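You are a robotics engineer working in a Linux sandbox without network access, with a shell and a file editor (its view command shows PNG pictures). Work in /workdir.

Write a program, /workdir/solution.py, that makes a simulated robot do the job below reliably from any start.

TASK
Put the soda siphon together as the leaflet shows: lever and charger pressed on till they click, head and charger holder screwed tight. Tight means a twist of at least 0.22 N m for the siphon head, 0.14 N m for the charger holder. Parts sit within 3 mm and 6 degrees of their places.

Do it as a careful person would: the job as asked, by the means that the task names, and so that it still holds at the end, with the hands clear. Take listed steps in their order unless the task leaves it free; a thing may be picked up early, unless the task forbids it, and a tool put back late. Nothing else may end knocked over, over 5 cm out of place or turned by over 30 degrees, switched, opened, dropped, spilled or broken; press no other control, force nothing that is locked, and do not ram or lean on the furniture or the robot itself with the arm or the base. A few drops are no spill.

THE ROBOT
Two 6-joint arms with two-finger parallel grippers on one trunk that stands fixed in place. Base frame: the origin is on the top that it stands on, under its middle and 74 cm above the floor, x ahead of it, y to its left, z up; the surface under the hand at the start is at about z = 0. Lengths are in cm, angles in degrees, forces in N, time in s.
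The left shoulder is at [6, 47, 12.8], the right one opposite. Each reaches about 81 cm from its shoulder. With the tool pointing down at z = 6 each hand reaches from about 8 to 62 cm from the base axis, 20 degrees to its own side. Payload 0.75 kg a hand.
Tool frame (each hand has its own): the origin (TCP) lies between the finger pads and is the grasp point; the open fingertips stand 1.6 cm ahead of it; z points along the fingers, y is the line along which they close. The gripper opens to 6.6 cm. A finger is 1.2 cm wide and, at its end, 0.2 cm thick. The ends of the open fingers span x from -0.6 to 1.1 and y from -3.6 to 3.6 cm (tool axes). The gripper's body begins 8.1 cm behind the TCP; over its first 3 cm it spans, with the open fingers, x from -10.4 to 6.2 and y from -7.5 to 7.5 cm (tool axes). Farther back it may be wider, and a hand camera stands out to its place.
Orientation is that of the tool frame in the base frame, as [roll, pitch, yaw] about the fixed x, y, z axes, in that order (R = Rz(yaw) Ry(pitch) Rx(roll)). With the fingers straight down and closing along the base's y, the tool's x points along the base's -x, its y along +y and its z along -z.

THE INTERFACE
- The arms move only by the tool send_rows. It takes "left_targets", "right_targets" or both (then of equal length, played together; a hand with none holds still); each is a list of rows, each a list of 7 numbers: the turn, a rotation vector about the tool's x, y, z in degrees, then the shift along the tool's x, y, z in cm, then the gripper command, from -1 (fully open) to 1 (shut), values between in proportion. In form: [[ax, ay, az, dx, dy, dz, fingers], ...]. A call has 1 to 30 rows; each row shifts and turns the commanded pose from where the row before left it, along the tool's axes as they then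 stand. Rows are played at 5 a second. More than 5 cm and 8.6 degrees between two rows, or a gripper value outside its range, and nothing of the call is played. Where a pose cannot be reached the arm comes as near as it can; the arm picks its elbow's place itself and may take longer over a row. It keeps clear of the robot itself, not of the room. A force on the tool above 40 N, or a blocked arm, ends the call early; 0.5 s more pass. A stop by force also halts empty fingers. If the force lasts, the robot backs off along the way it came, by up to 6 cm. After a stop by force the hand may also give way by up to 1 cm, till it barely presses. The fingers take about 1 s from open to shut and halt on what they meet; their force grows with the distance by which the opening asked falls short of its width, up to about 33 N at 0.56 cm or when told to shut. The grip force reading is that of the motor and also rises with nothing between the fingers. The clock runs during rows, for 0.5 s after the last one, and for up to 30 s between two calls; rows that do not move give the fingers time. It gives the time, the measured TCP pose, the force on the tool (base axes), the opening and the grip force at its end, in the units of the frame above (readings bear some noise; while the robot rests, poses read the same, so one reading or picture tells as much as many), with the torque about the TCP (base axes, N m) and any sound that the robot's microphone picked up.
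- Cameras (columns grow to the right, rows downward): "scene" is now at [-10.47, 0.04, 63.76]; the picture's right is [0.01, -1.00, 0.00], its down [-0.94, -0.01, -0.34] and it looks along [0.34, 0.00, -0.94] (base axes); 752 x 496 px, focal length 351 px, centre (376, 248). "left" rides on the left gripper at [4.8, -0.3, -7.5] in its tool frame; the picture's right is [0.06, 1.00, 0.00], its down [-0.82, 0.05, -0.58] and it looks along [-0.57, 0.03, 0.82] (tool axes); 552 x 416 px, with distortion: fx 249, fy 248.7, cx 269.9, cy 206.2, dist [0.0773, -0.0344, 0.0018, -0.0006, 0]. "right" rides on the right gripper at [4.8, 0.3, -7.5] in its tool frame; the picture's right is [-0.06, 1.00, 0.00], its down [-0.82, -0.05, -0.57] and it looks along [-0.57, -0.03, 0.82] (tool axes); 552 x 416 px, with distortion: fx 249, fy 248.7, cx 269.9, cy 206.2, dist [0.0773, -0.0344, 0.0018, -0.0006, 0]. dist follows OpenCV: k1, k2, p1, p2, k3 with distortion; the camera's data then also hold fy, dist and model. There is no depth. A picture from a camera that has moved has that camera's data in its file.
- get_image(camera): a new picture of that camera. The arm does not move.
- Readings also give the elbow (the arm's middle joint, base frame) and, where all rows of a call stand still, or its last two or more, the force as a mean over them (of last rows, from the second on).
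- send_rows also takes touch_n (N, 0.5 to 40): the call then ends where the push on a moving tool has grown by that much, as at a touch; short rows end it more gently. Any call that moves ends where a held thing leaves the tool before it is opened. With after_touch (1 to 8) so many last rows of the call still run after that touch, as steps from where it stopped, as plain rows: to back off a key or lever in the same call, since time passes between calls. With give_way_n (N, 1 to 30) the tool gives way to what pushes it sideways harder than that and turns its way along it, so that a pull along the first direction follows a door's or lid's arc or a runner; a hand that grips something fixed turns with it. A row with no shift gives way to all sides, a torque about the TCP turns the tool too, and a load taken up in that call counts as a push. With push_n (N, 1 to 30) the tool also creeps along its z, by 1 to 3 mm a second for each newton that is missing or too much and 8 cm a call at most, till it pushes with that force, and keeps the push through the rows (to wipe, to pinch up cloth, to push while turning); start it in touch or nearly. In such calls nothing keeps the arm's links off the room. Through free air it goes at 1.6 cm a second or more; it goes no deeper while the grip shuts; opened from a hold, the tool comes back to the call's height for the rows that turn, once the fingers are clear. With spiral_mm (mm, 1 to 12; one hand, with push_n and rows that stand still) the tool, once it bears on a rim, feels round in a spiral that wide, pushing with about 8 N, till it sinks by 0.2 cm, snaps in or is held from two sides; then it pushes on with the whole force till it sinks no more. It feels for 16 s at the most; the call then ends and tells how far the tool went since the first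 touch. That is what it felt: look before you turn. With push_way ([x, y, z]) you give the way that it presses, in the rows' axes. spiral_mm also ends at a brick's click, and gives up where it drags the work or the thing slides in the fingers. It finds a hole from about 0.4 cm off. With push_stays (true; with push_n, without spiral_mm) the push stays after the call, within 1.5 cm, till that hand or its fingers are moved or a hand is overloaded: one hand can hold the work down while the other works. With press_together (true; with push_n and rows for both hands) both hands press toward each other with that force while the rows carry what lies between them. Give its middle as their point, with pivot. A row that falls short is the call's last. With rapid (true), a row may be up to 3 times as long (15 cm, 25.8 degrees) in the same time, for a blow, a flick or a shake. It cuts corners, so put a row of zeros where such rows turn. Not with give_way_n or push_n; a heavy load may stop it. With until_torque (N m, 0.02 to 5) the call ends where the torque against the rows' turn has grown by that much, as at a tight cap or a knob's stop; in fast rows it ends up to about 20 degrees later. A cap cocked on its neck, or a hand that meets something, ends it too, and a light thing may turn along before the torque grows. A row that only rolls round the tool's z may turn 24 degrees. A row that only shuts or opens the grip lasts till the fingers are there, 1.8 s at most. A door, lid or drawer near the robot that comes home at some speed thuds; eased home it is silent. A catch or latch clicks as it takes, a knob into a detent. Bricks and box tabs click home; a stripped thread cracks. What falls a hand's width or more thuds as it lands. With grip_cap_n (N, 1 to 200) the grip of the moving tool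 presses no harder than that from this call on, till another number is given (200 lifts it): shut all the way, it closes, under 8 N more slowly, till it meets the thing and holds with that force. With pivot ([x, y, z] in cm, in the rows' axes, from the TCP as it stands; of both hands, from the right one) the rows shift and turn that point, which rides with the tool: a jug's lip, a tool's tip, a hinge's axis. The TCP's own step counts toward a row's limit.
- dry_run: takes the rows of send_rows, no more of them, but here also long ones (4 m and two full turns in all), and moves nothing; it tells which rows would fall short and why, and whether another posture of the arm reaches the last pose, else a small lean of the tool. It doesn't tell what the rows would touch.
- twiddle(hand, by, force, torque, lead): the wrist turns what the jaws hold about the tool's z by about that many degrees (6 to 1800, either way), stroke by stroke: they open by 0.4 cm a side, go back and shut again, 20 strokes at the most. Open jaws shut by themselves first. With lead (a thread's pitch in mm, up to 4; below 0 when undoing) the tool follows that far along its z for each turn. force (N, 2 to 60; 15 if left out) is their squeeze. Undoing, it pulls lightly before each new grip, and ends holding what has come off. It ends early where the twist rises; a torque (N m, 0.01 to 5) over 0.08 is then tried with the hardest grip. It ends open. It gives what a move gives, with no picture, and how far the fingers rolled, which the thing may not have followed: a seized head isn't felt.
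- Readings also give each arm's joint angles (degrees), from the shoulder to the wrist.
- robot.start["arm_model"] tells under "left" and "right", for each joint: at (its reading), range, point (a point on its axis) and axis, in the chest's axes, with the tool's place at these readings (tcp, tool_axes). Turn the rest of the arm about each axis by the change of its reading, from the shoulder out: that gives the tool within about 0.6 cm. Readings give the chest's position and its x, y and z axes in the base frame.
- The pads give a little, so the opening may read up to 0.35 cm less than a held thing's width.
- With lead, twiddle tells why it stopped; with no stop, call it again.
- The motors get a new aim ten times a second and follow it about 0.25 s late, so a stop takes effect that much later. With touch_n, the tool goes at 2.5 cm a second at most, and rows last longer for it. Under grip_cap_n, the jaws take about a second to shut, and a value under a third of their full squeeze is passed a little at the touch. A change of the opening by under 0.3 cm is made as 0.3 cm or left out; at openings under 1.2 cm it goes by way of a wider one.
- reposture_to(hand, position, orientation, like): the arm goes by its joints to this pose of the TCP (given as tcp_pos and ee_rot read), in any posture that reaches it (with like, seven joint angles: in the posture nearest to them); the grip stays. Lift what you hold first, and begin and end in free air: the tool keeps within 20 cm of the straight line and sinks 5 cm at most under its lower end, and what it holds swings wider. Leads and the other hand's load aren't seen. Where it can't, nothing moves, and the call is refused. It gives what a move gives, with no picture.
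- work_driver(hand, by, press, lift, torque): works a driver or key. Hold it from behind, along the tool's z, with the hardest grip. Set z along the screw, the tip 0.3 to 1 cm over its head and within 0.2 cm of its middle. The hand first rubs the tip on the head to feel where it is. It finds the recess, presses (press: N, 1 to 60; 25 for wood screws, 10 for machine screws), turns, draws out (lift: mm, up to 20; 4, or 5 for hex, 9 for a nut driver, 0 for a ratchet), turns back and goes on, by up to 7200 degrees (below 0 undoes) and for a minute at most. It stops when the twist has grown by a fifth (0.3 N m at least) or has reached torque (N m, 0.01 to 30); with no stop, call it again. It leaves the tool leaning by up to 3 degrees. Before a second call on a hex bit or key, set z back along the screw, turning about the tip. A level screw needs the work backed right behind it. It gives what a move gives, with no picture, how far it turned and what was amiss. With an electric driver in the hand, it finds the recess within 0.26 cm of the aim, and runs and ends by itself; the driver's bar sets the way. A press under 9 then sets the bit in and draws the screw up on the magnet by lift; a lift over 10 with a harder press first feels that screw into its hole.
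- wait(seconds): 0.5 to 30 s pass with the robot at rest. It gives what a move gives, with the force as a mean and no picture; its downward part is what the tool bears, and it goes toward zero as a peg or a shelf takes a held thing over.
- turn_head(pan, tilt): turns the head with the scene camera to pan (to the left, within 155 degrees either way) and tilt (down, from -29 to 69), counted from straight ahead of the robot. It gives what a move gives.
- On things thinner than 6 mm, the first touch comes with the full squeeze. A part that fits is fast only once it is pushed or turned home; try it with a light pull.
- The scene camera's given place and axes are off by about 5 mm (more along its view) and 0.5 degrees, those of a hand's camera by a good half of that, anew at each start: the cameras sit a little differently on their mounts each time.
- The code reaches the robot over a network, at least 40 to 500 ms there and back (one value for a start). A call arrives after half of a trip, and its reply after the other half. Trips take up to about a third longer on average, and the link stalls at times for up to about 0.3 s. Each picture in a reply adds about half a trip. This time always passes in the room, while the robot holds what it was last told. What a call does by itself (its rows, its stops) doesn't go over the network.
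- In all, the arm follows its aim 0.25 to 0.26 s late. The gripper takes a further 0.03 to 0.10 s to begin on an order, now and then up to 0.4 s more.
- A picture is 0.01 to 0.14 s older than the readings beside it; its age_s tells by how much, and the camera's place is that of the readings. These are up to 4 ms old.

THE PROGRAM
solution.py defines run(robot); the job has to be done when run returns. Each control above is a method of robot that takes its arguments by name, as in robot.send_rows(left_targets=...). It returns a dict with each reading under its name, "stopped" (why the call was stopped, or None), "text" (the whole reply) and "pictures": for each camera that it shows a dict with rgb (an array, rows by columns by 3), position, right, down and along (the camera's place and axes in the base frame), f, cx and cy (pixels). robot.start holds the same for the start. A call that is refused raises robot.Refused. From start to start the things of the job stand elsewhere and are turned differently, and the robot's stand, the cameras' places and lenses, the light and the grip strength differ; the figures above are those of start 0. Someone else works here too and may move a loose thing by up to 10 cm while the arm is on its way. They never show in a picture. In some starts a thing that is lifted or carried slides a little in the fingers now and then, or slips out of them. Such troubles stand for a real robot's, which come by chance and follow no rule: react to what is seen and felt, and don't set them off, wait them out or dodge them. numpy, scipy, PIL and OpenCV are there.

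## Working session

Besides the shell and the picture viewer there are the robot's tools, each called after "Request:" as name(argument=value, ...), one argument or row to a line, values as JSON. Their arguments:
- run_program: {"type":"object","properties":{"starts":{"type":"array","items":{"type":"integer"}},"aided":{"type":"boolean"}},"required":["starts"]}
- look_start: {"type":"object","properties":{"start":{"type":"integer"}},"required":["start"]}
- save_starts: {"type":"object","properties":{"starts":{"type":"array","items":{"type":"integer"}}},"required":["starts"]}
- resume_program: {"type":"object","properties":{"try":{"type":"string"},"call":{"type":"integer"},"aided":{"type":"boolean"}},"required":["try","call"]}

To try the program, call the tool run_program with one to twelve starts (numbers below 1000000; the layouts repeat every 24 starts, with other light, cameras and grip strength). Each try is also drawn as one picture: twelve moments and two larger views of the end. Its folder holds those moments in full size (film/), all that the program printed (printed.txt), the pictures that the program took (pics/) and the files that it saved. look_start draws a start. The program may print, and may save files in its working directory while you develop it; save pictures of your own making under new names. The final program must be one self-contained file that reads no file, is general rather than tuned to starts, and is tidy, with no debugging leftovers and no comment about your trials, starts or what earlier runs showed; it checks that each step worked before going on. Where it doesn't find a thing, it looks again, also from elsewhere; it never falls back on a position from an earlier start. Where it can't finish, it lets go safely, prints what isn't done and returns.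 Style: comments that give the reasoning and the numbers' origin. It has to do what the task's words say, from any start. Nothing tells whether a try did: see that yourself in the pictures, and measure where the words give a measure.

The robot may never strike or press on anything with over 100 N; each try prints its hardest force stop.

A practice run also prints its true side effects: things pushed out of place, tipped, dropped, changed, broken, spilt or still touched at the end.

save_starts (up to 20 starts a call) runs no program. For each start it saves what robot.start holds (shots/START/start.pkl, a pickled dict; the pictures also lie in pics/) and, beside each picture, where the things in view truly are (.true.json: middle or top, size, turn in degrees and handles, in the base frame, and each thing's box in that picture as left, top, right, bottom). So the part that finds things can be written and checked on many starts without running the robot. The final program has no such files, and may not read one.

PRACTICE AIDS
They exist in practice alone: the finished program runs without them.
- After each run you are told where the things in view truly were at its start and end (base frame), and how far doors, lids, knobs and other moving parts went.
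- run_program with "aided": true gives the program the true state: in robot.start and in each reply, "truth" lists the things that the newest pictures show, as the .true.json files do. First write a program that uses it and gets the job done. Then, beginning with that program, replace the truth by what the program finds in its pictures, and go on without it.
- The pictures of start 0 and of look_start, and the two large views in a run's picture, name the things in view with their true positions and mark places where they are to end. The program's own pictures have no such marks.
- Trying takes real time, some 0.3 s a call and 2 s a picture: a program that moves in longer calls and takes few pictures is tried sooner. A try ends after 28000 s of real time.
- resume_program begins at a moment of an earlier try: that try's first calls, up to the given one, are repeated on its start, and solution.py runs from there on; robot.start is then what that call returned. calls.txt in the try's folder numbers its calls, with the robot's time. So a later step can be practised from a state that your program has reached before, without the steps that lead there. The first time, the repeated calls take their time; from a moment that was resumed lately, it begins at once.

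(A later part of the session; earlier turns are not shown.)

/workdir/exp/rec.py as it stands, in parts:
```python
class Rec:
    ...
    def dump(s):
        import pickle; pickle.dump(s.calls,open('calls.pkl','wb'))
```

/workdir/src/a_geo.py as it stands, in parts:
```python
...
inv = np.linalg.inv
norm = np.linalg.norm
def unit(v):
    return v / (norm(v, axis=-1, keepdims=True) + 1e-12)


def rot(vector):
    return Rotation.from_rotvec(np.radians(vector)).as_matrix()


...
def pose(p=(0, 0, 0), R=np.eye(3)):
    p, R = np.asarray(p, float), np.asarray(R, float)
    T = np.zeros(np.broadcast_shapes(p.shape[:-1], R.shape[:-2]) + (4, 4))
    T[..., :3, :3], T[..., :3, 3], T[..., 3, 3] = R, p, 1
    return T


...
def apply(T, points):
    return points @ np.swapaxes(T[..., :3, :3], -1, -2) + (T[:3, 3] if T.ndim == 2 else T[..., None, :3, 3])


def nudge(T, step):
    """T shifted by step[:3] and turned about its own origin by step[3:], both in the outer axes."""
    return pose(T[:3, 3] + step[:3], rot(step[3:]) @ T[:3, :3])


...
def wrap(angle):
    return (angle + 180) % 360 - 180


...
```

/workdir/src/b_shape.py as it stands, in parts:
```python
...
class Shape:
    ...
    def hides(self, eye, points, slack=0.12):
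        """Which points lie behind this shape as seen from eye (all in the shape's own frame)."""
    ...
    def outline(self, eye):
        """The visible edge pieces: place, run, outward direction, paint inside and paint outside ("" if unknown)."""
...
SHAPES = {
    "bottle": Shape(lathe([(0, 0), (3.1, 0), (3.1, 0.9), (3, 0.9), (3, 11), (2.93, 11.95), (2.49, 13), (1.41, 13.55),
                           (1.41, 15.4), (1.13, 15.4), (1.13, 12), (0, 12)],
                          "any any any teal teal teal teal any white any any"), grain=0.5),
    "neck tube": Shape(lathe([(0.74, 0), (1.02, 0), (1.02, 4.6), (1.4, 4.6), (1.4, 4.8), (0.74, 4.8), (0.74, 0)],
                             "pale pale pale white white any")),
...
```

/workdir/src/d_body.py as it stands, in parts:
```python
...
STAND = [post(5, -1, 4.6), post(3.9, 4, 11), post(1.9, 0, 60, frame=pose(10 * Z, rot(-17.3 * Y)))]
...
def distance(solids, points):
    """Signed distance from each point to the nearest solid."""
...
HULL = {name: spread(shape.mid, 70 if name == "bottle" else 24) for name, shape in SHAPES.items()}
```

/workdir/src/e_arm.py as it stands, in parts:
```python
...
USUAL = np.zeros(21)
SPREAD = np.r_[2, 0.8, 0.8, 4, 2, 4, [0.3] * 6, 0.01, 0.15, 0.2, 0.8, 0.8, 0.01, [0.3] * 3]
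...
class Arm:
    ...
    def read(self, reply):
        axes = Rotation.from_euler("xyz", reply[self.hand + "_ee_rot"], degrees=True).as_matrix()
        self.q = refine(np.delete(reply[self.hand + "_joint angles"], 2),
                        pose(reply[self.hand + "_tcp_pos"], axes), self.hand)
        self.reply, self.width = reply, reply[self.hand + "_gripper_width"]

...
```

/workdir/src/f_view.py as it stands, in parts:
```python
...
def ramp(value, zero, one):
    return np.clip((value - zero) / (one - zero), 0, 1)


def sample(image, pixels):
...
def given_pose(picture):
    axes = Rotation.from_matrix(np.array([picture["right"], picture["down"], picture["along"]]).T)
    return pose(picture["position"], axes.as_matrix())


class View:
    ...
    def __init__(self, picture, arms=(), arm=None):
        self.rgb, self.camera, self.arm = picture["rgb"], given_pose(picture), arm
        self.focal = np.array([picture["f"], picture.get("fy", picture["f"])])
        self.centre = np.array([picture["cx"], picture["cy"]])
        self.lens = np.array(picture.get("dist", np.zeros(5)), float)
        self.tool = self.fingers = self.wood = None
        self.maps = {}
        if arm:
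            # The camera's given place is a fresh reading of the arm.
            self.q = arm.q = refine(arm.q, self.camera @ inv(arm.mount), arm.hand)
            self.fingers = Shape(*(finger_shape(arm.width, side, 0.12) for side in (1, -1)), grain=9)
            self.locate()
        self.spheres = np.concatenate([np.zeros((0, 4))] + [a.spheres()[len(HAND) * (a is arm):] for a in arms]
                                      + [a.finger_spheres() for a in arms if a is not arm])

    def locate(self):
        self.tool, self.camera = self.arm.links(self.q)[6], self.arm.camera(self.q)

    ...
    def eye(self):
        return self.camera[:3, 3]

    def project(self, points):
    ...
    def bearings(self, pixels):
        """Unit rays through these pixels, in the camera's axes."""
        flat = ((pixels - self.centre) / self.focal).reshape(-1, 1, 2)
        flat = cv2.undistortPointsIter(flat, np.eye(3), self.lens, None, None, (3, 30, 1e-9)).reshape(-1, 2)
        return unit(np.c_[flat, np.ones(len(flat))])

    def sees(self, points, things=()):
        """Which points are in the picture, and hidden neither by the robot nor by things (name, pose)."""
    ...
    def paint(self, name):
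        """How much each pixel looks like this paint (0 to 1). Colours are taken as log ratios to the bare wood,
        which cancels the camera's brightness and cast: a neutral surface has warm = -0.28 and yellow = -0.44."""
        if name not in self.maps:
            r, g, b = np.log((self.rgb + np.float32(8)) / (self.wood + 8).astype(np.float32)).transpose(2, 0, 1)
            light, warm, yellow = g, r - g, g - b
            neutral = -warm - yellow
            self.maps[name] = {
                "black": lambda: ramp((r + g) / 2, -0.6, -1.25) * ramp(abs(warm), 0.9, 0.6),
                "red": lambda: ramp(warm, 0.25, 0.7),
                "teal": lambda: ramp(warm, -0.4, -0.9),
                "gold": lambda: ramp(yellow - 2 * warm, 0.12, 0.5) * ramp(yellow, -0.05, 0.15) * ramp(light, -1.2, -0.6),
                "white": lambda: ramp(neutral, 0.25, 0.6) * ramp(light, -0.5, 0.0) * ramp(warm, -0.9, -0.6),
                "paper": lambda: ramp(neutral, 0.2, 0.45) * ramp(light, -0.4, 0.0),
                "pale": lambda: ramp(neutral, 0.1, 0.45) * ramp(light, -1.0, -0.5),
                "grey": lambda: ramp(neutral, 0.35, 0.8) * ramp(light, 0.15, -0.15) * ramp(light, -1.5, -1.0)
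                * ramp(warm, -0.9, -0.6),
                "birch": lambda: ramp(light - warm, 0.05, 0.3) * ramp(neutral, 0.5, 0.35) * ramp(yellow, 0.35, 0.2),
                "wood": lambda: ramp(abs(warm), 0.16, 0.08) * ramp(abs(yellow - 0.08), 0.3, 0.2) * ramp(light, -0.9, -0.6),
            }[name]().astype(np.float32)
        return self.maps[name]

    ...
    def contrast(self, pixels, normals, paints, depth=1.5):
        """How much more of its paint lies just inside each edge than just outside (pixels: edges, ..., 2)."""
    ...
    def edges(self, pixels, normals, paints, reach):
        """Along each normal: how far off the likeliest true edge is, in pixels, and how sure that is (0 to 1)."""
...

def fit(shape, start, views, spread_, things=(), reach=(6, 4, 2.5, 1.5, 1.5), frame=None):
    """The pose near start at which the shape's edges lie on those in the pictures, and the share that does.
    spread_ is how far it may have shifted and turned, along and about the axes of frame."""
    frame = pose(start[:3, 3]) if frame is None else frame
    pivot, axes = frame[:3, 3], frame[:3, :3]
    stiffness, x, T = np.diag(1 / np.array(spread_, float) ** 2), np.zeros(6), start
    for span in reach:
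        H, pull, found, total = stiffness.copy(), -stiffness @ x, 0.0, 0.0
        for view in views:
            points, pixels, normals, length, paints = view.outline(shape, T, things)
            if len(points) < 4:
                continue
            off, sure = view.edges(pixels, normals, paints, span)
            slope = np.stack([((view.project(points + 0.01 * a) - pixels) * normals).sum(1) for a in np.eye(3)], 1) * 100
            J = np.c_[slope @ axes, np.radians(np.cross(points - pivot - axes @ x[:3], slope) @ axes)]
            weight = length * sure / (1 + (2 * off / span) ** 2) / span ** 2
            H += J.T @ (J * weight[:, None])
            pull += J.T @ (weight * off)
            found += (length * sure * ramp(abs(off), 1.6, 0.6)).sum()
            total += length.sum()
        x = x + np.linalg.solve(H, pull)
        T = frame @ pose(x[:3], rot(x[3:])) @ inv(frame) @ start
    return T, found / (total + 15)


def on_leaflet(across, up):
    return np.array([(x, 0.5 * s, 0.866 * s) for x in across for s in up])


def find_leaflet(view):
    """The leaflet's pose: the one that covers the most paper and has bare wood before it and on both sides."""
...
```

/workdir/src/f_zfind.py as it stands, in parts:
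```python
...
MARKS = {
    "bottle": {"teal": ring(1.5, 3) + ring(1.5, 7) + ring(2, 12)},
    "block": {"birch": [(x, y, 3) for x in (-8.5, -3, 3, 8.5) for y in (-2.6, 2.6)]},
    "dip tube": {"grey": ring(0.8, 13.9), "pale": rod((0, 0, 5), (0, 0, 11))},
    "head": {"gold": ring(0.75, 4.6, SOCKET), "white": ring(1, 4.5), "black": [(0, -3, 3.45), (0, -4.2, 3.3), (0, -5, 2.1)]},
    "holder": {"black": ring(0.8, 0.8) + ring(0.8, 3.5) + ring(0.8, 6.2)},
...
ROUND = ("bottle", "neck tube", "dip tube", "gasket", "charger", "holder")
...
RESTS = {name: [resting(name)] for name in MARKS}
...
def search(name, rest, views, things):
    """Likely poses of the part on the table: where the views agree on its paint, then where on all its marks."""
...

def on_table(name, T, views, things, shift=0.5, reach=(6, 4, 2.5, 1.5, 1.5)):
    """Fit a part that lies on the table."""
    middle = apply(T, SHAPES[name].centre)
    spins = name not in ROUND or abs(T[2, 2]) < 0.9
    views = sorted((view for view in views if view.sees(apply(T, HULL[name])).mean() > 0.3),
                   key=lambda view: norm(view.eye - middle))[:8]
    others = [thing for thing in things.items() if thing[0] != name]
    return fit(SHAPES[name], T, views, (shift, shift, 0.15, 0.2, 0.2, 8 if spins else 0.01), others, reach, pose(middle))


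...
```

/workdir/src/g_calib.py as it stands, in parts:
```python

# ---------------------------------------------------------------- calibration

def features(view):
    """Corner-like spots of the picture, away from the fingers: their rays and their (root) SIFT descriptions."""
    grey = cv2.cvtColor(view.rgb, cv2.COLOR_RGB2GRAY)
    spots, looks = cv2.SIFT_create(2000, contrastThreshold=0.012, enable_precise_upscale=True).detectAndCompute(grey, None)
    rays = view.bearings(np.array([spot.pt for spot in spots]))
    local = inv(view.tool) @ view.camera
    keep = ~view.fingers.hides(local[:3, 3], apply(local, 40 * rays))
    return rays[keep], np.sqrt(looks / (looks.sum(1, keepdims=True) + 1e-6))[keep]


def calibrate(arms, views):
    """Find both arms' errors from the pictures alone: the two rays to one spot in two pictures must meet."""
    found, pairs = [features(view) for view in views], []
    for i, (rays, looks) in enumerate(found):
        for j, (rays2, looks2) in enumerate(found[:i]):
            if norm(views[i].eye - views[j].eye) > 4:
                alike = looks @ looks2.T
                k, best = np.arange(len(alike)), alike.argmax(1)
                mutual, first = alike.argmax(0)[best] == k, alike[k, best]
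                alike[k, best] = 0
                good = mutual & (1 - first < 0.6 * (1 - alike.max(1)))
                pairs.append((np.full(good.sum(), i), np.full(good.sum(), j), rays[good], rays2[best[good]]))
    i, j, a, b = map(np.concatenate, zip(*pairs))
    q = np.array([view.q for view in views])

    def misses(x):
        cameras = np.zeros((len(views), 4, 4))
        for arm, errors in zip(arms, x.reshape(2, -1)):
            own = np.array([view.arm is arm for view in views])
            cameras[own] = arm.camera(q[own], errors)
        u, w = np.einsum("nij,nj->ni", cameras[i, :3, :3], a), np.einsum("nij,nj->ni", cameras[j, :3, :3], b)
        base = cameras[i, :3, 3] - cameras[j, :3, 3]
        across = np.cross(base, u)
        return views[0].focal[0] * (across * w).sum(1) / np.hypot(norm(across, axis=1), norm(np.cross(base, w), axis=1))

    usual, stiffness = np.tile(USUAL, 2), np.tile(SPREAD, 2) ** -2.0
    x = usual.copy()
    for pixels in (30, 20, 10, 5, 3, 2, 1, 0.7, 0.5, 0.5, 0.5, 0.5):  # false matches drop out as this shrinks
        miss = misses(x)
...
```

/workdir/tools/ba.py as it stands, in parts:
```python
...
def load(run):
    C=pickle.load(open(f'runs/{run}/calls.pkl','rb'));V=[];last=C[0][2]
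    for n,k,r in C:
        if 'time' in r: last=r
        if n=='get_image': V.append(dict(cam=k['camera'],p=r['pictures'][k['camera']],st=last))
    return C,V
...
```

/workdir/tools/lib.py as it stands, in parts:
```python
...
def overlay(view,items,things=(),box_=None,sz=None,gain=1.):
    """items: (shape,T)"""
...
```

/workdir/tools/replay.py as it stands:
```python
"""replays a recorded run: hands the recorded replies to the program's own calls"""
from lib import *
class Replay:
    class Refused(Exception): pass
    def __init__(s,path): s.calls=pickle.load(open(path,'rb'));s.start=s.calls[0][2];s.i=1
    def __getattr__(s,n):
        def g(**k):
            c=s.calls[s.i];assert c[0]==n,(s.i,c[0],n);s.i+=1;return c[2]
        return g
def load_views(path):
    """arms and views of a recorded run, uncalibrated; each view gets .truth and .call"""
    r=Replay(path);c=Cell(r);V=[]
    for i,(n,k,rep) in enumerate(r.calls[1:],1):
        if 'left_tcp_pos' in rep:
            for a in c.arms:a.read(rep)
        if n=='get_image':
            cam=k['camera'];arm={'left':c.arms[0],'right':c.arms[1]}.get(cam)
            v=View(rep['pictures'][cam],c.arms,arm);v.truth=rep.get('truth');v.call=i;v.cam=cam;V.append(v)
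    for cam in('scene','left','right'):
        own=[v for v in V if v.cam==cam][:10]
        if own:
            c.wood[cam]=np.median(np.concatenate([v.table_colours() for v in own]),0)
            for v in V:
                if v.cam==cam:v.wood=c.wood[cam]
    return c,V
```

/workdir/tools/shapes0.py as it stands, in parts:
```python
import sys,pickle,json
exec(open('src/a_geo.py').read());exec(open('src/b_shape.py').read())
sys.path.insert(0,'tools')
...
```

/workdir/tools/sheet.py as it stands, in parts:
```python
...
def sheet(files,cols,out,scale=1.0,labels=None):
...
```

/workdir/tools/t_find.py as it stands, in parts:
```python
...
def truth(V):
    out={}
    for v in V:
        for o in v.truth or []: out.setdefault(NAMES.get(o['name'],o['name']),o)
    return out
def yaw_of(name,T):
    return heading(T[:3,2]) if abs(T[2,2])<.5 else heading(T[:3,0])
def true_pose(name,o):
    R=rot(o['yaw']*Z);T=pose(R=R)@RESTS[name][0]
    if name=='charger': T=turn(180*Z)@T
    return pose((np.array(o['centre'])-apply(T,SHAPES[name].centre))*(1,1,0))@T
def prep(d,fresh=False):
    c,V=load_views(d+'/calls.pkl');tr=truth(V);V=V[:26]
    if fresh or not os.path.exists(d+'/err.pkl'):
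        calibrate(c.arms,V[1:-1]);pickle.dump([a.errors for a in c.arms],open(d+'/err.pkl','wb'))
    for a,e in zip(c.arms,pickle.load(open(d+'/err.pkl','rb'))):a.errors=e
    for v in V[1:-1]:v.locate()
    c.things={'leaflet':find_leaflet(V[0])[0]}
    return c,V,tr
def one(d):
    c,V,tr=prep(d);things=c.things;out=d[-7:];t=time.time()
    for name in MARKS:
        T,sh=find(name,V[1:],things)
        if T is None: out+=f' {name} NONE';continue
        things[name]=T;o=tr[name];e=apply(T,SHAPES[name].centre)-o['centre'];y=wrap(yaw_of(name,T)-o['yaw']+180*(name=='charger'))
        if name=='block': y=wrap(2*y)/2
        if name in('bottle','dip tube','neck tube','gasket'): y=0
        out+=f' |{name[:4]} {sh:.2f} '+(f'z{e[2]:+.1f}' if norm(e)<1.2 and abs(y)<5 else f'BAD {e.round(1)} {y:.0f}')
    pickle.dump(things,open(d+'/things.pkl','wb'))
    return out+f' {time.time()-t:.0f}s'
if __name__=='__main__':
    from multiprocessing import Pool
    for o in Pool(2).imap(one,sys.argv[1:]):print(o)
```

View /workdir/view/s.png

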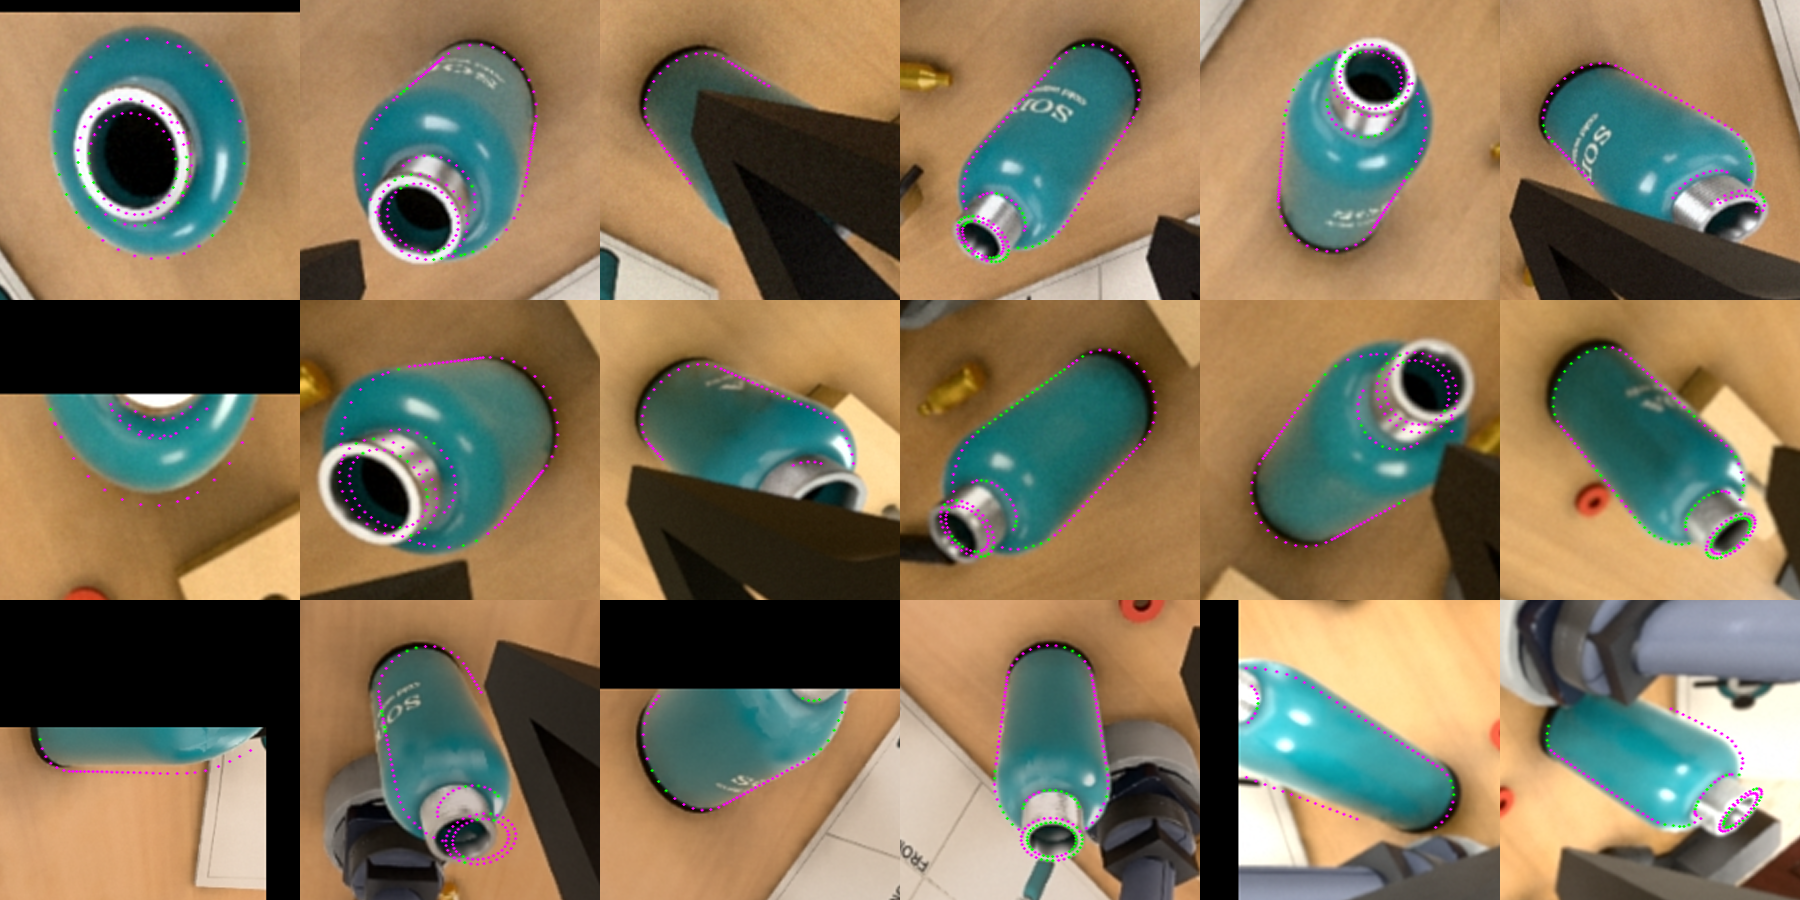

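```bash
cd /workdir; python3 - <<'E'
s=open('src/b_shape.py').read()
s=s.replace('''"any any any teal teal teal teal any white any any"), grain=0.5)''','''"any black any any any teal teal any white any any"), grain=0.3)''')
open('src/b_shape.py','w').write(s)

s=open('src/f_view.py').read()
a=s.index("def fit(");b=s.index("def on_leaflet")
s=s[:a]+'''TRIALS = np.r_[np.zeros((1, 6)), np.random.default_rng(0).normal(size=(1500, 6))]


def fit(shape, start, views, spread_, things=(), frame=None):
    """The pose near start at which the shape's edges lie on those in the pictures, and the share that does.
    spread_ is how far it may have shifted and turned, along and about the axes of frame."""
    frame = pose(start[:3, 3]) if frame is None else frame
    pivot, axes, spread_ = frame[:3, 3], frame[:3, :3], np.array(spread_, float)
    x, found, total = np.zeros(6), 0.0, 0.0

    def moved():
        return frame @ pose(x[:3], rot(x[3:])) @ inv(frame) @ start

    def outlines():
        """Each view's edges, and how their pixels move with x."""
        for view in views:
            points, pixels, normals, length, paints = view.outline(shape, moved(), things)
            if len(points) > 3:
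                slope = np.stack([view.project(points + 0.01 * a) - pixels for a in np.eye(3)], -1) * 100
                lever = (points - pivot - axes @ x[:3])[:, None]
                flow = np.concatenate([slope @ axes, np.radians(np.cross(lever, slope) @ axes)], -1)
                yield view, pixels, normals, length, paints, flow

    for scale in (1, 0.3):  # first by trial, since the nearest edge need not be the right one
        steps = (scale * spread_ * TRIALS).astype(np.float32)
        merit = -0.5 * (((x + steps) / spread_) ** 2).sum(1)
        for view, pixels, normals, length, paints, flow in outlines():
            k = slice(None, None, len(pixels) // 50 + 1)
            tried = pixels[k, None] + steps @ flow[k].transpose(0, 2, 1)
            merit += 0.6 * k.step * length[k] @ view.contrast(tried, normals[k], paints[k], 1 + scale)
        x = x + steps[merit.argmax()]
    for span in (4, 2.5, 1.5, 1.5):
        H, pull, found, total = np.diag(spread_ ** -2), -x / spread_ ** 2, 0.0, 0.0
        for view, pixels, normals, length, paints, flow in outlines():
            off, sure = view.edges(pixels, normals, paints, span)
            J = np.einsum("ni,nij->nj", normals, flow)
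            weight = length * sure / (1 + (2 * off / span) ** 2) / span ** 2
            H += J.T @ (J * weight[:, None])
            pull += J.T @ (weight * off)
            found += (length * sure * ramp(abs(off), 1.6, 0.6)).sum()
            total += length.sum()
        x = x + np.linalg.solve(H, pull)
    return moved(), found / (total + 15)


'''+s[b:]
s=s.replace('''        self.rgb, self.camera, self.arm = picture["rgb"], given_pose(picture), arm
''','''        self.rgb, self.given, self.arm = picture["rgb"], given_pose(picture), arm
        self.camera = self.given
''')
open('src/f_view.py','w').write(s)

s=open('src/f_zfind.py').read()
a=s.index("def on_table")
s=s[:a]+'''def ribs_first(T, views):
    """Whether the holder's ribs are at the end where pose T has its opening: they make fine stripes along it."""
    around, z = np.meshgrid(np.radians(np.arange(0, 360, 6.0)), np.r_[0.8:2.5:6j, 4.5:6.2:6j])
    normals = np.stack([np.cos(around), np.sin(around), 0 * z], -1)
    points, stripes = apply(T, 1.33 * normals + z[..., None] * Z), np.zeros(2)
    for view in views:
        seen = (normals @ T[:3, :3].T * unit(view.eye - points)).sum(-1) > 0.6
        seen = (seen & view.sees(points.reshape(-1, 3)).reshape(z.shape)).reshape(2, 6, -1).all(1)
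        grey = np.log(sample(view.rgb, view.project(points)).mean(-1) + 10).reshape(2, 6, -1).mean(1)
        bend = abs(np.roll(grey, 2, 1) + np.roll(grey, -2, 1) - 2 * grey)
        if seen.sum(1).min() > 5:
            stripes += (bend * seen).sum(1) / seen.sum(1) / norm(view.eye - T[:3, 3])
    return stripes[0] > stripes[1]


def on_table(name, T, views, things, shift=0.5):
    """Fit a part that stands or lies on the table."""
    middle = apply(T, SHAPES[name].centre)
    spins = name not in ROUND or abs(T[2, 2]) < 0.9
    views = sorted((view for view in views if view.sees(apply(T, HULL[name])).mean() > 0.3),
                   key=lambda view: norm(view.eye - middle))[:6]
    others = [thing for thing in things.items() if thing[0] != name]
    return fit(SHAPES[name], T, views, (shift, shift, 0.12, 0.2, 0.2, 6 if spins else 0.01), others, pose(middle))


def find(name, views, things):
    best = None, 0.0
    for rest in RESTS[name]:
        for T in search(name, rest, views, things):
            T, share = on_table(name, T, views, things)
            if share > best[1] and distance(STAND, apply(T, HULL[name])).min() > -0.5:
                best = T, share
        if best[1] > 0.45:
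            break
    if name == "holder" and best[1] and abs(best[0][2, 2]) < 0.5 and ribs_first(best[0], views):
        best = on_table(name, best[0] @ pose(7 * Z, rot(180 * X)), views, things, 0.2)
    return best
'''
open('src/f_zfind.py','w').write(s)

open('src/g_calib.py','w').write('''

# ---------------------------------------------------------------- calibration

def features(view):
    """Corner-like spots of the picture, away from the fingers: their rays and their (root) SIFT descriptions."""
    grey = cv2.cvtColor(view.rgb, cv2.COLOR_RGB2GRAY)
    spots, looks = cv2.SIFT_create(2000, contrastThreshold=0.012, enable_precise_upscale=True).detectAndCompute(grey, None)
    rays = view.bearings(np.array([spot.pt for spot in spots]))
    keep = np.ones(len(rays), bool)
    if view.arm:
        local = inv(view.tool) @ view.camera
        keep = ~view.fingers.hides(local[:3, 3], apply(local, 40 * rays))
    return rays[keep], np.sqrt(looks / (looks.sum(1, keepdims=True) + 1e-6))[keep]


class Calibration:
    """Finds the errors of both arms and of the head's camera from the pictures alone. The two rays to one spot in
    two pictures must meet, and the parts must stand on the table. x holds the errors, then the parts' steps."""

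    def __init__(self, arms, views):
        self.arms, self.views, self.outlines = arms, views, []
        found, pairs = [features(view) for view in views], []
        for i, (rays, looks) in enumerate(found):
            for j, (rays2, looks2) in enumerate(found[:i]):
                if norm(views[i].eye - views[j].eye) > 4:
                    alike = looks @ looks2.T
                    k, best = np.arange(len(alike)), alike.argmax(1)
                    mutual, first = alike.argmax(0)[best] == k, alike[k, best]
                    alike[k, best] = 0
                    good = mutual & (1 - first < 0.6 * (1 - alike.max(1)))
                    pairs.append((np.full(good.sum(), i), np.full(good.sum(), j), rays[good], rays2[best[good]]))
        self.pairs = list(map(np.concatenate, zip(*pairs)))
        self.usual = np.r_[USUAL, USUAL, np.zeros(6 + 3 * len(MARKS))]
        self.stiffness = np.r_[SPREAD, SPREAD, [0.6] * 6, [2, 2, 9] * len(MARKS)] ** -2.0
        self.x = self.usual.copy()
        self.solve((30, 20, 10, 5, 3, 2, 1, 0.7, 0.5, 0.5, 0.5))

    def place(self, x):
        """Put the cameras where x has them."""
        self.arms[0].errors, self.arms[1].errors, self.head = x[:21].copy(), x[21:42].copy(), x[42:48].copy()
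        for arm in self.arms:
            own = [view for view in self.views if view.arm is arm]
            for view, camera in zip(own, arm.camera(np.array([view.q for view in own]))):
                view.camera = camera
        for view in self.views:
            view.camera = view.camera if view.arm else nudge(view.given, self.head)

    def misses(self, x):
        """In pixels: of the pairs of rays, then of the parts' edges."""
        self.place(x)
        cameras, (i, j, a, b) = np.array([view.camera for view in self.views]), self.pairs
        u, w = np.einsum("nij,nj->ni", cameras[i, :3, :3], a), np.einsum("nij,nj->ni", cameras[j, :3, :3], b)
        base = cameras[i, :3, 3] - cameras[j, :3, 3]
        across = np.cross(base, u)
        out = [250 * (across * w).sum(1) / np.hypot(norm(across, axis=1), norm(np.cross(base, w), axis=1))]
        for view, k, points, pivot, pixels, normals in self.outlines:
            dx, dy, yaw = x[48:].reshape(-1, 3)[k]
            moved = points + (dx, dy, 0) + np.radians(yaw) * np.cross(Z, points - pivot)
            out.append(((view.project(moved) - pixels) * normals).sum(1))
        return np.concatenate(out)

    def solve(self, widths):
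        for pixels in widths:  # false matches drop out as this shrinks
            miss = self.misses(self.x)
            J = np.array([(self.misses(self.x + 1e-4 * d) - miss) / 1e-4 for d in np.eye(len(self.x))]).T
            weight = 0.3 / (pixels * (1 + (miss / pixels / 1.5) ** 2)) ** 2
            self.x = self.x - np.linalg.solve(J.T @ (J * weight[:, None]) + np.diag(self.stiffness),
                                              J.T @ (weight * miss) + self.stiffness * (self.x - self.usual))
        self.place(self.x)
        for view in self.views:
            if view.arm:
                view.locate()

    def ground(self, things):
        """Add the outlines of these parts; each is first slid to where it fits best in its own picture."""
        self.outlines, self.x[48:] = [], 0
        shifts = np.mgrid[-8:9, -8:9].reshape(2, -1).T
        for k, name in enumerate(MARKS):
            for view in self.views if name in things else ():
                points, pixels, normals, length, paints = view.outline(
                    SHAPES[name], things[name], [thing for thing in things.items() if thing[0] != name])
                if length.sum() > 40:
                    pixels = pixels + shifts[(length @ view.contrast(pixels[:, None] + shifts, normals, paints)).argmax()]
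                    off, sure = view.edges(pixels, normals, paints, 1.5)
                    keep = np.nonzero(sure > 0.6)[0]
                    if len(keep) > 0.45 * len(sure):
                        keep = keep[::len(keep) // 16 + 1]
                        self.outlines.append((view, k, points[keep], things[name][:3, 3],
                                              (pixels + off[:, None] * normals)[keep], normals[keep]))
        self.solve((6, 3, 1.5, 0.8, 0.5, 0.5))
''')
s=open('tools/t_find.py').read()
a=s.index("def prep")
s=s[:a]+'''def prep(d,fresh=False):
    c,V=load_views(d+'/calls.pkl');tr=truth(V);V=V[:26]
    c.things={'leaflet':find_leaflet(V[0])[0]}
    if fresh or not os.path.exists(d+'/cal.pkl'):
        K=Calibration(c.arms,V[1:]);c.K=K;c.first=[a.errors for a in c.arms];things=dict(c.things)
        for name in MARKS:
            T,sh=find(name,V[1:],things)
            if sh>.2: things[name]=T
        K.ground(things)
        pickle.dump(([a.errors for a in c.arms],K.head),open(d+'/cal.pkl','wb'))
    E,head=pickle.load(open(d+'/cal.pkl','rb'));c.head=head
    for a,e in zip(c.arms,E):a.errors=e
    for v in V:
        if v.arm:v.locate()
        else:v.camera=nudge(v.given,head)
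    return c,V,tr
def one(d):
    t=time.time();c,V,tr=prep(d,True);things=c.things;out=d[-7:]
    for name in MARKS:
        T,sh=find(name,V[1:],things)
        if T is None: out+=f' {name} NONE';continue
        things[name]=T;o=tr[name];e=apply(T,SHAPES[name].centre)-o['centre'];y=wrap(yaw_of(name,T)-o['yaw']+180*(name in('charger','holder')))
        if name=='block': y=wrap(2*y)/2
        if name in('bottle','dip tube','neck tube','gasket'): y=0
        out+=f' |{name[:4]} {sh:.2f} '+(f'z{e[2]:+.2f}' if norm(e)<1.2 and abs(y)<5 else f'BAD {e.round(1)} {y:.0f}')
    pickle.dump(things,open(d+'/things.pkl','wb'))
    return out+f' {time.time()-t:.0f}s'
if __name__=='__main__':
    from multiprocessing import Pool
    for o in Pool(2).imap(one,sys.argv[1:]):print(o)
'''
s=s.replace("if name=='charger': T=","if name in('charger','holder'): T=")
open('tools/t_find.py','w').write(s)
E
export OMP_NUM_THREADS=1 OPENBLAS_NUM_THREADS=1; python3 tools/t_find.py runs/012_start*
```

```text
_start0 |bott 0.61 z+0.08 |bloc 0.94 z+0.02 |dip  0.79 z+0.03 |head 0.83 z-0.00 |hold 0.86 z-0.01 |char 0.68 z-0.00 |leve 0.78 z-0.03 |neck 0.87 z+0.14 |gask 0.94 z+0.05 29s
_start1 |bott 0.61 z+0.10 |bloc 0.96 z+0.01 |dip  0.62 z+0.00 |head 0.80 z-0.06 |hold 0.87 z+0.02 |char 0.94 z-0.00 |leve 0.68 z-0.09 |neck 0.81 z+0.08 |gask 0.91 z-0.01 30s
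start15 |bott 0.42 z-0.13 |bloc 0.81 z+0.25 |dip  0.48 z+0.21 |head 0.71 z-0.17 |hold 0.78 z-0.15 |char 0.70 z+0.26 |leve 0.74 z-0.16 |neck 0.73 z+0.21 |gask 0.85 z-0.05 31s
start18 |bott 0.61 z+0.09 |bloc 0.88 z-0.01 |dip  0.76 z+0.03 |head 0.90 z+0.07 |hold 0.27 BAD [ 1.9 -0.7  2.3] 22 |char 0.88 z+0.13 |leve 0.69 z-0.09 |neck 0.87 z+0.14 |gask 0.85 z+0.01 32s
_start2 |bott 0.59 z+0.18 |bloc 0.96 z+0.09 |dip  0.68 z+0.10 |head 0.84 z+0.20 |hold 0.89 z+0.05 |char 0.85 z+0.07 |leve 0.73 z+0.07 |neck 0.74 z+0.13 |gask 0.88 z-0.05 33s
_start3 |bott 0.59 z-0.34 |bloc 0.97 z-0.33 |dip  0.72 z-0.33 |head 0.79 z-0.17 |hold 0.92 z-0.21 |char 0.87 z-0.22 |leve 0.75 z-0.17 |neck 0.78 z-0.25 |gask 0.92 z-0.09 30s
_start4 |bott 0.56 z+0.16 |bloc 0.95 z+0.05 |dip  0.72 z+0.04 |head 0.84 z+0.02 |hold 0.86 z+0.00 |char 0.90 z+0.06 |leve 0.69 z-0.07 |neck 0.89 z+0.04 |gask 0.88 z-0.03 33s
_start5 |bott 0.66 z+0.15 |bloc 0.94 z-0.00 |dip  0.66 z+0.01 |head 0.81 z-0.06 |hold 0.90 z-0.10 |char 0.83 z-0.03 |leve 0.81 z-0.05 |neck 0.75 z+0.03 |gask 0.78 z+0.04 29s
_start6 |bott 0.59 z+0.16 |bloc 0.93 z+0.13 |dip  0.77 z+0.08 |head 0.76 z-0.04 |hold 0.82 z+0.03 |char 0.54 z+0.07 |leve 0.79 z+0.03 |neck 0.80 z+0.18 |gask 0.94 z+0.16 33s
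_start7 |bott 0.62 z+0.13 |bloc 0.93 z+0.25 |dip  0.81 z+0.22 |head 0.85 z+0.21 |hold 0.89 z-0.12 |char 0.59 z+0.19 |leve 0.79 z+0.21 |neck 0.79 z+0.27 |gask 0.94 z+0.25 29s
_start8 |bott 0.60 z+0.19 |bloc 0.93 z+0.20 |dip  0.75 z+0.19 |head 0.90 z+0.07 |hold 0.91 z-0.04 |char 0.72 z+0.16 |leve 0.82 z+0.01 |neck 0.81 z+0.13 |gask 0.93 z+0.21 30s
_start9 |bott 0.56 z+0.07 |bloc 0.92 z-0.07 |dip  0.70 z+0.01 |head 0.73 z+0.01 |hold 0.90 z-0.04 |char 0.92 z+0.01 |leve 0.61 z+0.07 |neck 0.82 z-0.03 |gask 0.88 z-0.02 31s
```

```bash
cd /workdir; python3 - <<'E'
s=open('src/f_zfind.py').read()
s=s.replace("(shift, shift, 0.12, 0.2, 0.2, 6 if spins else 0.01)","(shift, shift, 0.1, 0.01, 0.01, 6 if spins else 0.01)")
open('src/f_zfind.py','w').write(s)
s=open('src/g_calib.py').read()
s=s.replace('''                        self.outlines.append((view, k, points[keep], things[name][:3, 3],
''','''                        drop = RESTS[name][0][2, 3] - things[name][2, 3]
                        self.outlines.append((view, k, points[keep] + drop * Z, things[name][:3, 3],
''')
open('src/g_calib.py','w').write(s)
E
export OMP_NUM_THREADS=1 OPENBLAS_NUM_THREADS=1; python3 tools/t_find.py runs/012_start*
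cat > /tmp/t.py <<'E'
import sys;sys.path.insert(0,'/workdir/tools')
from t_find import *
ims=[]
for d,name in(('runs/012_start18','holder'),('runs/012_start15','bottle'),('runs/012_start6','charger')):
    c,V,tr=prep(d);T=pickle.load(open(d+'/things.pkl','rb'))[name]
    if name=='holder':
        print([(apply(t,SHAPES[name].centre).round(1),yaw_of(name,t).round()) for t in search(name,RESTS[name][0],V[1:],c.things)])
        T,sh=on_table(name,true_pose(name,tr[name]),V[1:],{});print(sh)
    vs=sorted([v for v in V[1:] if v.sees(apply(T,HULL[name])).mean()>.3],key=lambda v:norm(v.eye-T[:3,3]))
    ims+=[overlay(v,[(SHAPES[name],T)],sz=260) for v in (vs*3)[:6]]
sheet(ims,6,'view/s.png')
E
python3 /tmp/t.py
```

```text
_start0 |bott 0.60 z+0.01 |bloc 0.94 z-0.00 |dip  0.79 z+0.01 |head 0.84 z-0.06 |hold 0.86 z-0.06 |char 0.66 z-0.02 |leve 0.77 z-0.09 |neck 0.87 z+0.11 |gask 0.94 z-0.01 24s
_start1 |bott 0.59 z+0.08 |bloc 0.96 z+0.01 |dip  0.61 z+0.00 |head 0.79 z-0.06 |hold 0.87 z+0.01 |char 0.94 z-0.02 |leve 0.67 z-0.10 |neck 0.81 z+0.07 |gask 0.92 z-0.02 24s
start15 |bott 0.44 z-0.09 |bloc 0.80 z+0.09 |dip  0.52 z+0.07 |head 0.76 z-0.01 |hold 0.81 z-0.01 |char 0.75 z+0.14 |leve 0.74 z-0.09 |neck 0.77 z+0.09 |gask 0.88 z-0.05 20s
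start18 |bott 0.61 z+0.04 |bloc 0.88 z-0.06 |dip  0.76 z-0.02 |head 0.90 z-0.01 |hold 0.27 BAD [ 1.9 -0.7  2.3] 22 |char 0.86 z+0.02 |leve 0.70 z-0.15 |neck 0.87 z+0.04 |gask 0.85 z-0.07 23s
_start2 |bott 0.59 z+0.06 |bloc 0.96 z-0.01 |dip  0.69 z+0.02 |head 0.85 z+0.04 |hold 0.89 z-0.05 |char 0.84 z-0.01 |leve 0.73 z-0.04 |neck 0.74 z+0.02 |gask 0.86 z-0.12 34s
_start3 |bott 0.59 z-0.05 |bloc 0.97 z-0.01 |dip  0.73 z-0.03 |head 0.80 z-0.02 |hold 0.92 z-0.04 |char 0.85 z+0.02 |leve 0.76 z-0.04 |neck 0.78 z+0.06 |gask 0.91 z+0.07 31s
_start4 |bott 0.55 z+0.07 |bloc 0.95 z+0.03 |dip  0.71 z+0.03 |head 0.84 z-0.01 |hold 0.86 z-0.09 |char 0.90 z+0.03 |leve 0.69 z-0.10 |neck 0.89 z+0.01 |gask 0.88 z-0.03 33s
_start5 |bott 0.62 z+0.11 |bloc 0.93 z-0.01 |dip  0.65 z+0.01 |head 0.81 z-0.06 |hold 0.90 z-0.10 |char 0.83 z-0.05 |leve 0.81 z-0.06 |neck 0.76 z+0.02 |gask 0.79 z+0.03 31s
_start6 |bott 0.56 z+0.05 |bloc 0.93 z+0.02 |dip  0.73 z-0.01 |head 0.75 z-0.14 |hold 0.75 BAD [ 0.1  0.1 -0. ] -180 |char 0.54 z-0.02 |leve 0.79 z-0.06 |neck 0.80 z+0.06 |gask 0.94 z+0.06 33s
_start7 |bott 0.59 z-0.03 |bloc 0.93 z+0.01 |dip  0.81 z-0.00 |head 0.85 z+0.04 |hold 0.90 z-0.21 |char 0.62 z+0.01 |leve 0.79 z-0.04 |neck 0.79 z+0.04 |gask 0.94 z+0.01 30s
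_start8 |bott 0.57 z+0.05 |bloc 0.93 z+0.03 |dip  0.73 z+0.02 |head 0.90 z-0.04 |hold 0.91 z-0.14 |char 0.71 z-0.00 |leve 0.82 z-0.12 |neck 0.81 z-0.04 |gask 0.93 z+0.06 30s
_start9 |bott 0.55 z-0.03 |bloc 0.93 z-0.03 |dip  0.69 z+0.05 |head 0.73 z-0.08 |hold 0.90 z-0.08 |char 0.92 z-0.06 |leve 0.61 z-0.04 |neck 0.82 z+0.00 |gask 0.91 z+0.04 31s
[(array([-13.2, -18. ,   1.3]), np.float64(170.0)), (array([-13.2, -18. ,   1.3]), np.float64(-10.0)), (array([ -9.3, -41.7,   1.3]), np.float64(0.0)), (array([ -9.3, -41.7,   1.3]), np.float64(180.0)), (array([-9. ,  1.2,  1.3]), np.float64(130.0))]
0.6904909868004403
```

View /workdir/view/s.png

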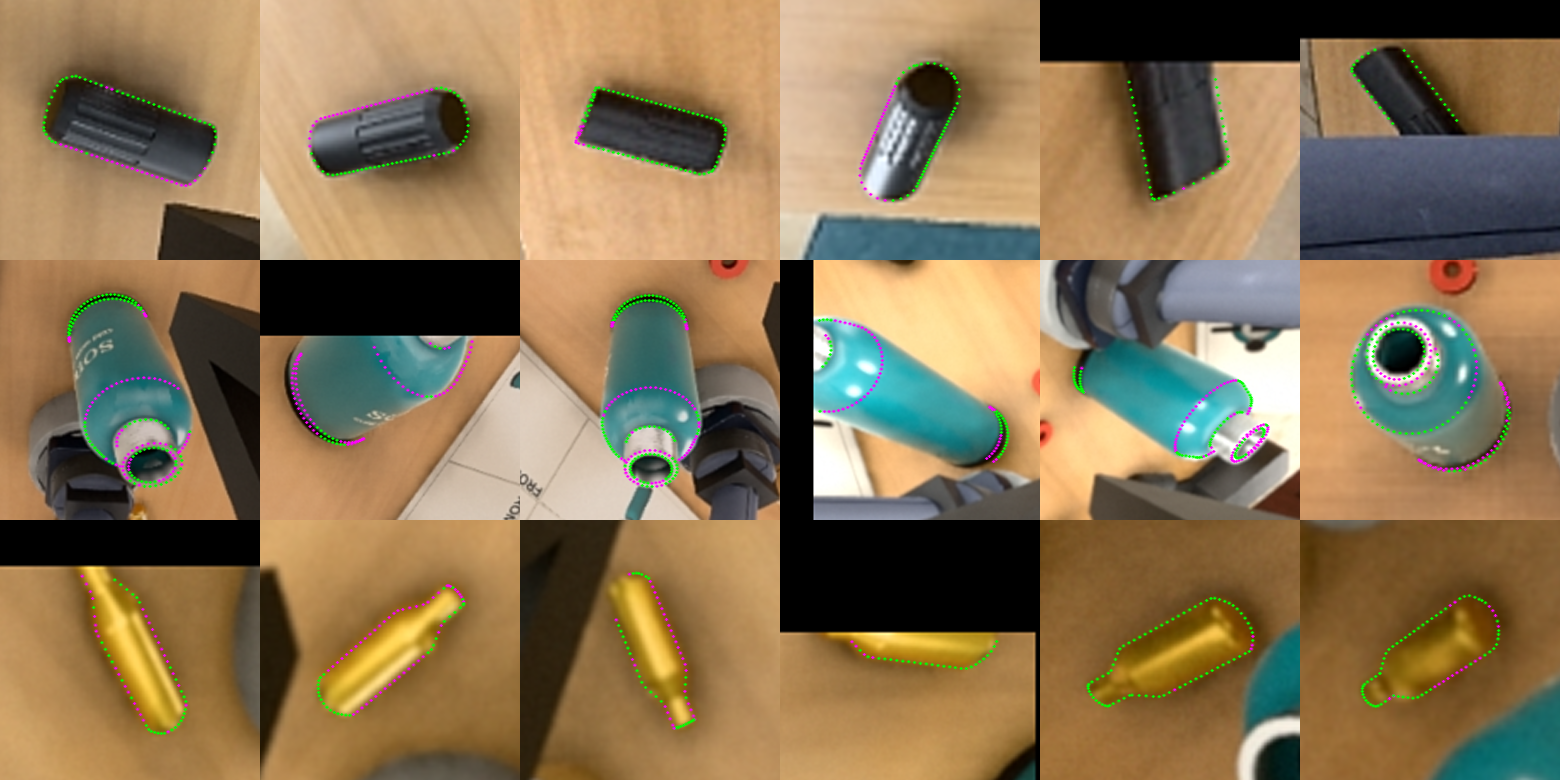

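```bash
cd /workdir; python3 - <<'E'
s=open('src/b_shape.py').read()
s=s.replace('"any black any any any teal teal any white any any"','"any black any any any any any any white any any"')
open('src/b_shape.py','w').write(s)
s=open('src/f_view.py').read()
s=s.replace('''"black": lambda: ramp((r + g) / 2, -0.6, -1.25) * ramp(abs(warm), 0.9, 0.6),''','''"black": lambda: np.maximum(ramp((r + g) / 2, -0.6, -1.25) * ramp(abs(warm), 0.9, 0.6),
                                            0.8 * self.paint("grey")),  # its sheen''')
open('src/f_view.py','w').write(s)
E
cat > /tmp/t.py <<'E'
import sys;sys.path.insert(0,'/workdir/tools')
from t_find import *
for d in sys.argv[1:]:
    c,V,tr=prep(d,True);K=c.K;r=K.misses(K.x);i,j=K.pairs[:2];n=len(i);re=r[n:];vi=np.concatenate([[K.views.index(o[0])]*len(o[2]) for o in K.outlines])
    print(d,np.round(c.first,2),np.round([a.errors for a in c.arms],2),K.head,sep='\n')
    for k,v in enumerate(K.views):
        m=((i==k)|(j==k))&(abs(r[:n])<3)
        print(k,v.q.round() if v.arm else '',m.sum(),np.median(abs(r[:n][m])).round(2),(vi==k).sum(),np.median(abs(re[vi==k])).round(2))
E
export OMP_NUM_THREADS=1 OPENBLAS_NUM_THREADS=1; python3 /tmp/t.py runs/012_start15; grep -v "^ *$" runs/012_start15/calls.txt | cut -c1-150 | sed -n 1,12p
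```

```text
runs/012_start15
[[-1.05  0.75 -0.29  2.4   3.05 -3.21 -0.42 -0.08  0.61 -0.17  0.01  0.03  0.   -0.08 -0.23  0.06 -0.05  0.    0.09  0.08  0.28]
 [-0.01 -0.07  0.04  0.01  0.62 -0.25  0.38 -0.21 -0.37 -0.18 -0.27  0.02  0.   -0.01  0.05 -0.53 -0.17  0.   -0.03  0.08 -0.17]]
[[-1.07  0.26  0.13  2.49  2.88 -3.35 -0.47 -0.06  0.48 -0.19  0.15  0.03  0.   -0.07 -0.18  0.06  0.06 -0.    0.12  0.17  0.4 ]
 [ 0.2   0.09  0.32  0.17  0.57 -0.1   0.43 -0.19 -0.41 -0.25 -0.31  0.02  0.   -0.03 -0.04 -0.65 -0.52 -0.    0.   -0.09 -0.35]]
[-0.41 -0.38 -0.59  0.34  0.09  0.19]
0 [ 74.   7.  80.   0.  92. 134.] 159 0.45 55 0.29
1 [117. -19. 109.  -0.  90. 118.] 512 0.21 54 0.38
2 [114. -26. 118. -34.  94.  98.] 419 0.26 39 0.84
3 [ 73. -31. 116.  -0.  94.  73.] 472 0.3 42 0.43
4 [71.  8. 79.  0. 93. 31.] 369 0.24 53 0.63
5 [ 61. -19. 113.  23.  68.   6.] 221 0.27 68 0.44
6 [114. -12. 103.   0.  89.  24.] 108 0.48 31 0.46
7 [ 83. -17. 105.  -0.  92. -52.] 170 0.63 57 0.46
8 [  98.  -49.  133.    9.   57. -134.] 173 0.64 16 3.15
9 [  82.  -26.  120.  -22.   45. -148.] 244 0.68 122 0.22
10 [  47.  -24.  112.   -0.   92. -138.] 103 0.63 56 0.48
11 [ 52. -18. 106.   0.  92. -37.] 286 0.13 101 0.49
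12 [ 74.   7.  81.   0.  92. 134.] 287 0.22 57 0.69
13 [118. -19. 109.  -0.  90. 118.] 353 0.37 30 0.41
14 [114. -27. 119. -34.  94.  99.] 427 0.24 26 0.93
15 [ 73. -31. 116.  -0.  94.  73.] 396 0.24 26 0.36
16 [71.  8. 80.  0. 92. 31.] 499 0.23 41 0.38
17 [ 61. -19. 112.  24.  68.   5.] 172 0.43 73 0.52
18 [114. -12. 103.  -0.  89.  24.] 71 0.82 53 1.38
19 [ 84. -17. 105.  -0.  92. -51.] 148 0.46 59 0.48
20 [  98.  -49.  133.    9.   57. -134.] 105 0.35 28 0.59
21 [  82.  -27.  121.  -22.   45. -148.] 311 0.34 124 0.52
22 [  47.  -24.  111.   -0.   92. -138.] 27 1.21 40 0.74
23 [ 53. -18. 107.  -0.  91. -37.] 146 0.45 81 0.46
24  698 0.15 131 0.28
1 1.6 s turn_head
2 2.1 s get_image
3 5.4 s send_rows
4 10.2 s send_rows
5 10.6 s get_image
6 14.9 s send_rows
7 15.4 s get_image
8 18.9 s send_rows
9 19.3 s get_image
10 23.1 s send_rows
11 23.5 s get_image
12 27.1 s send_rows
```

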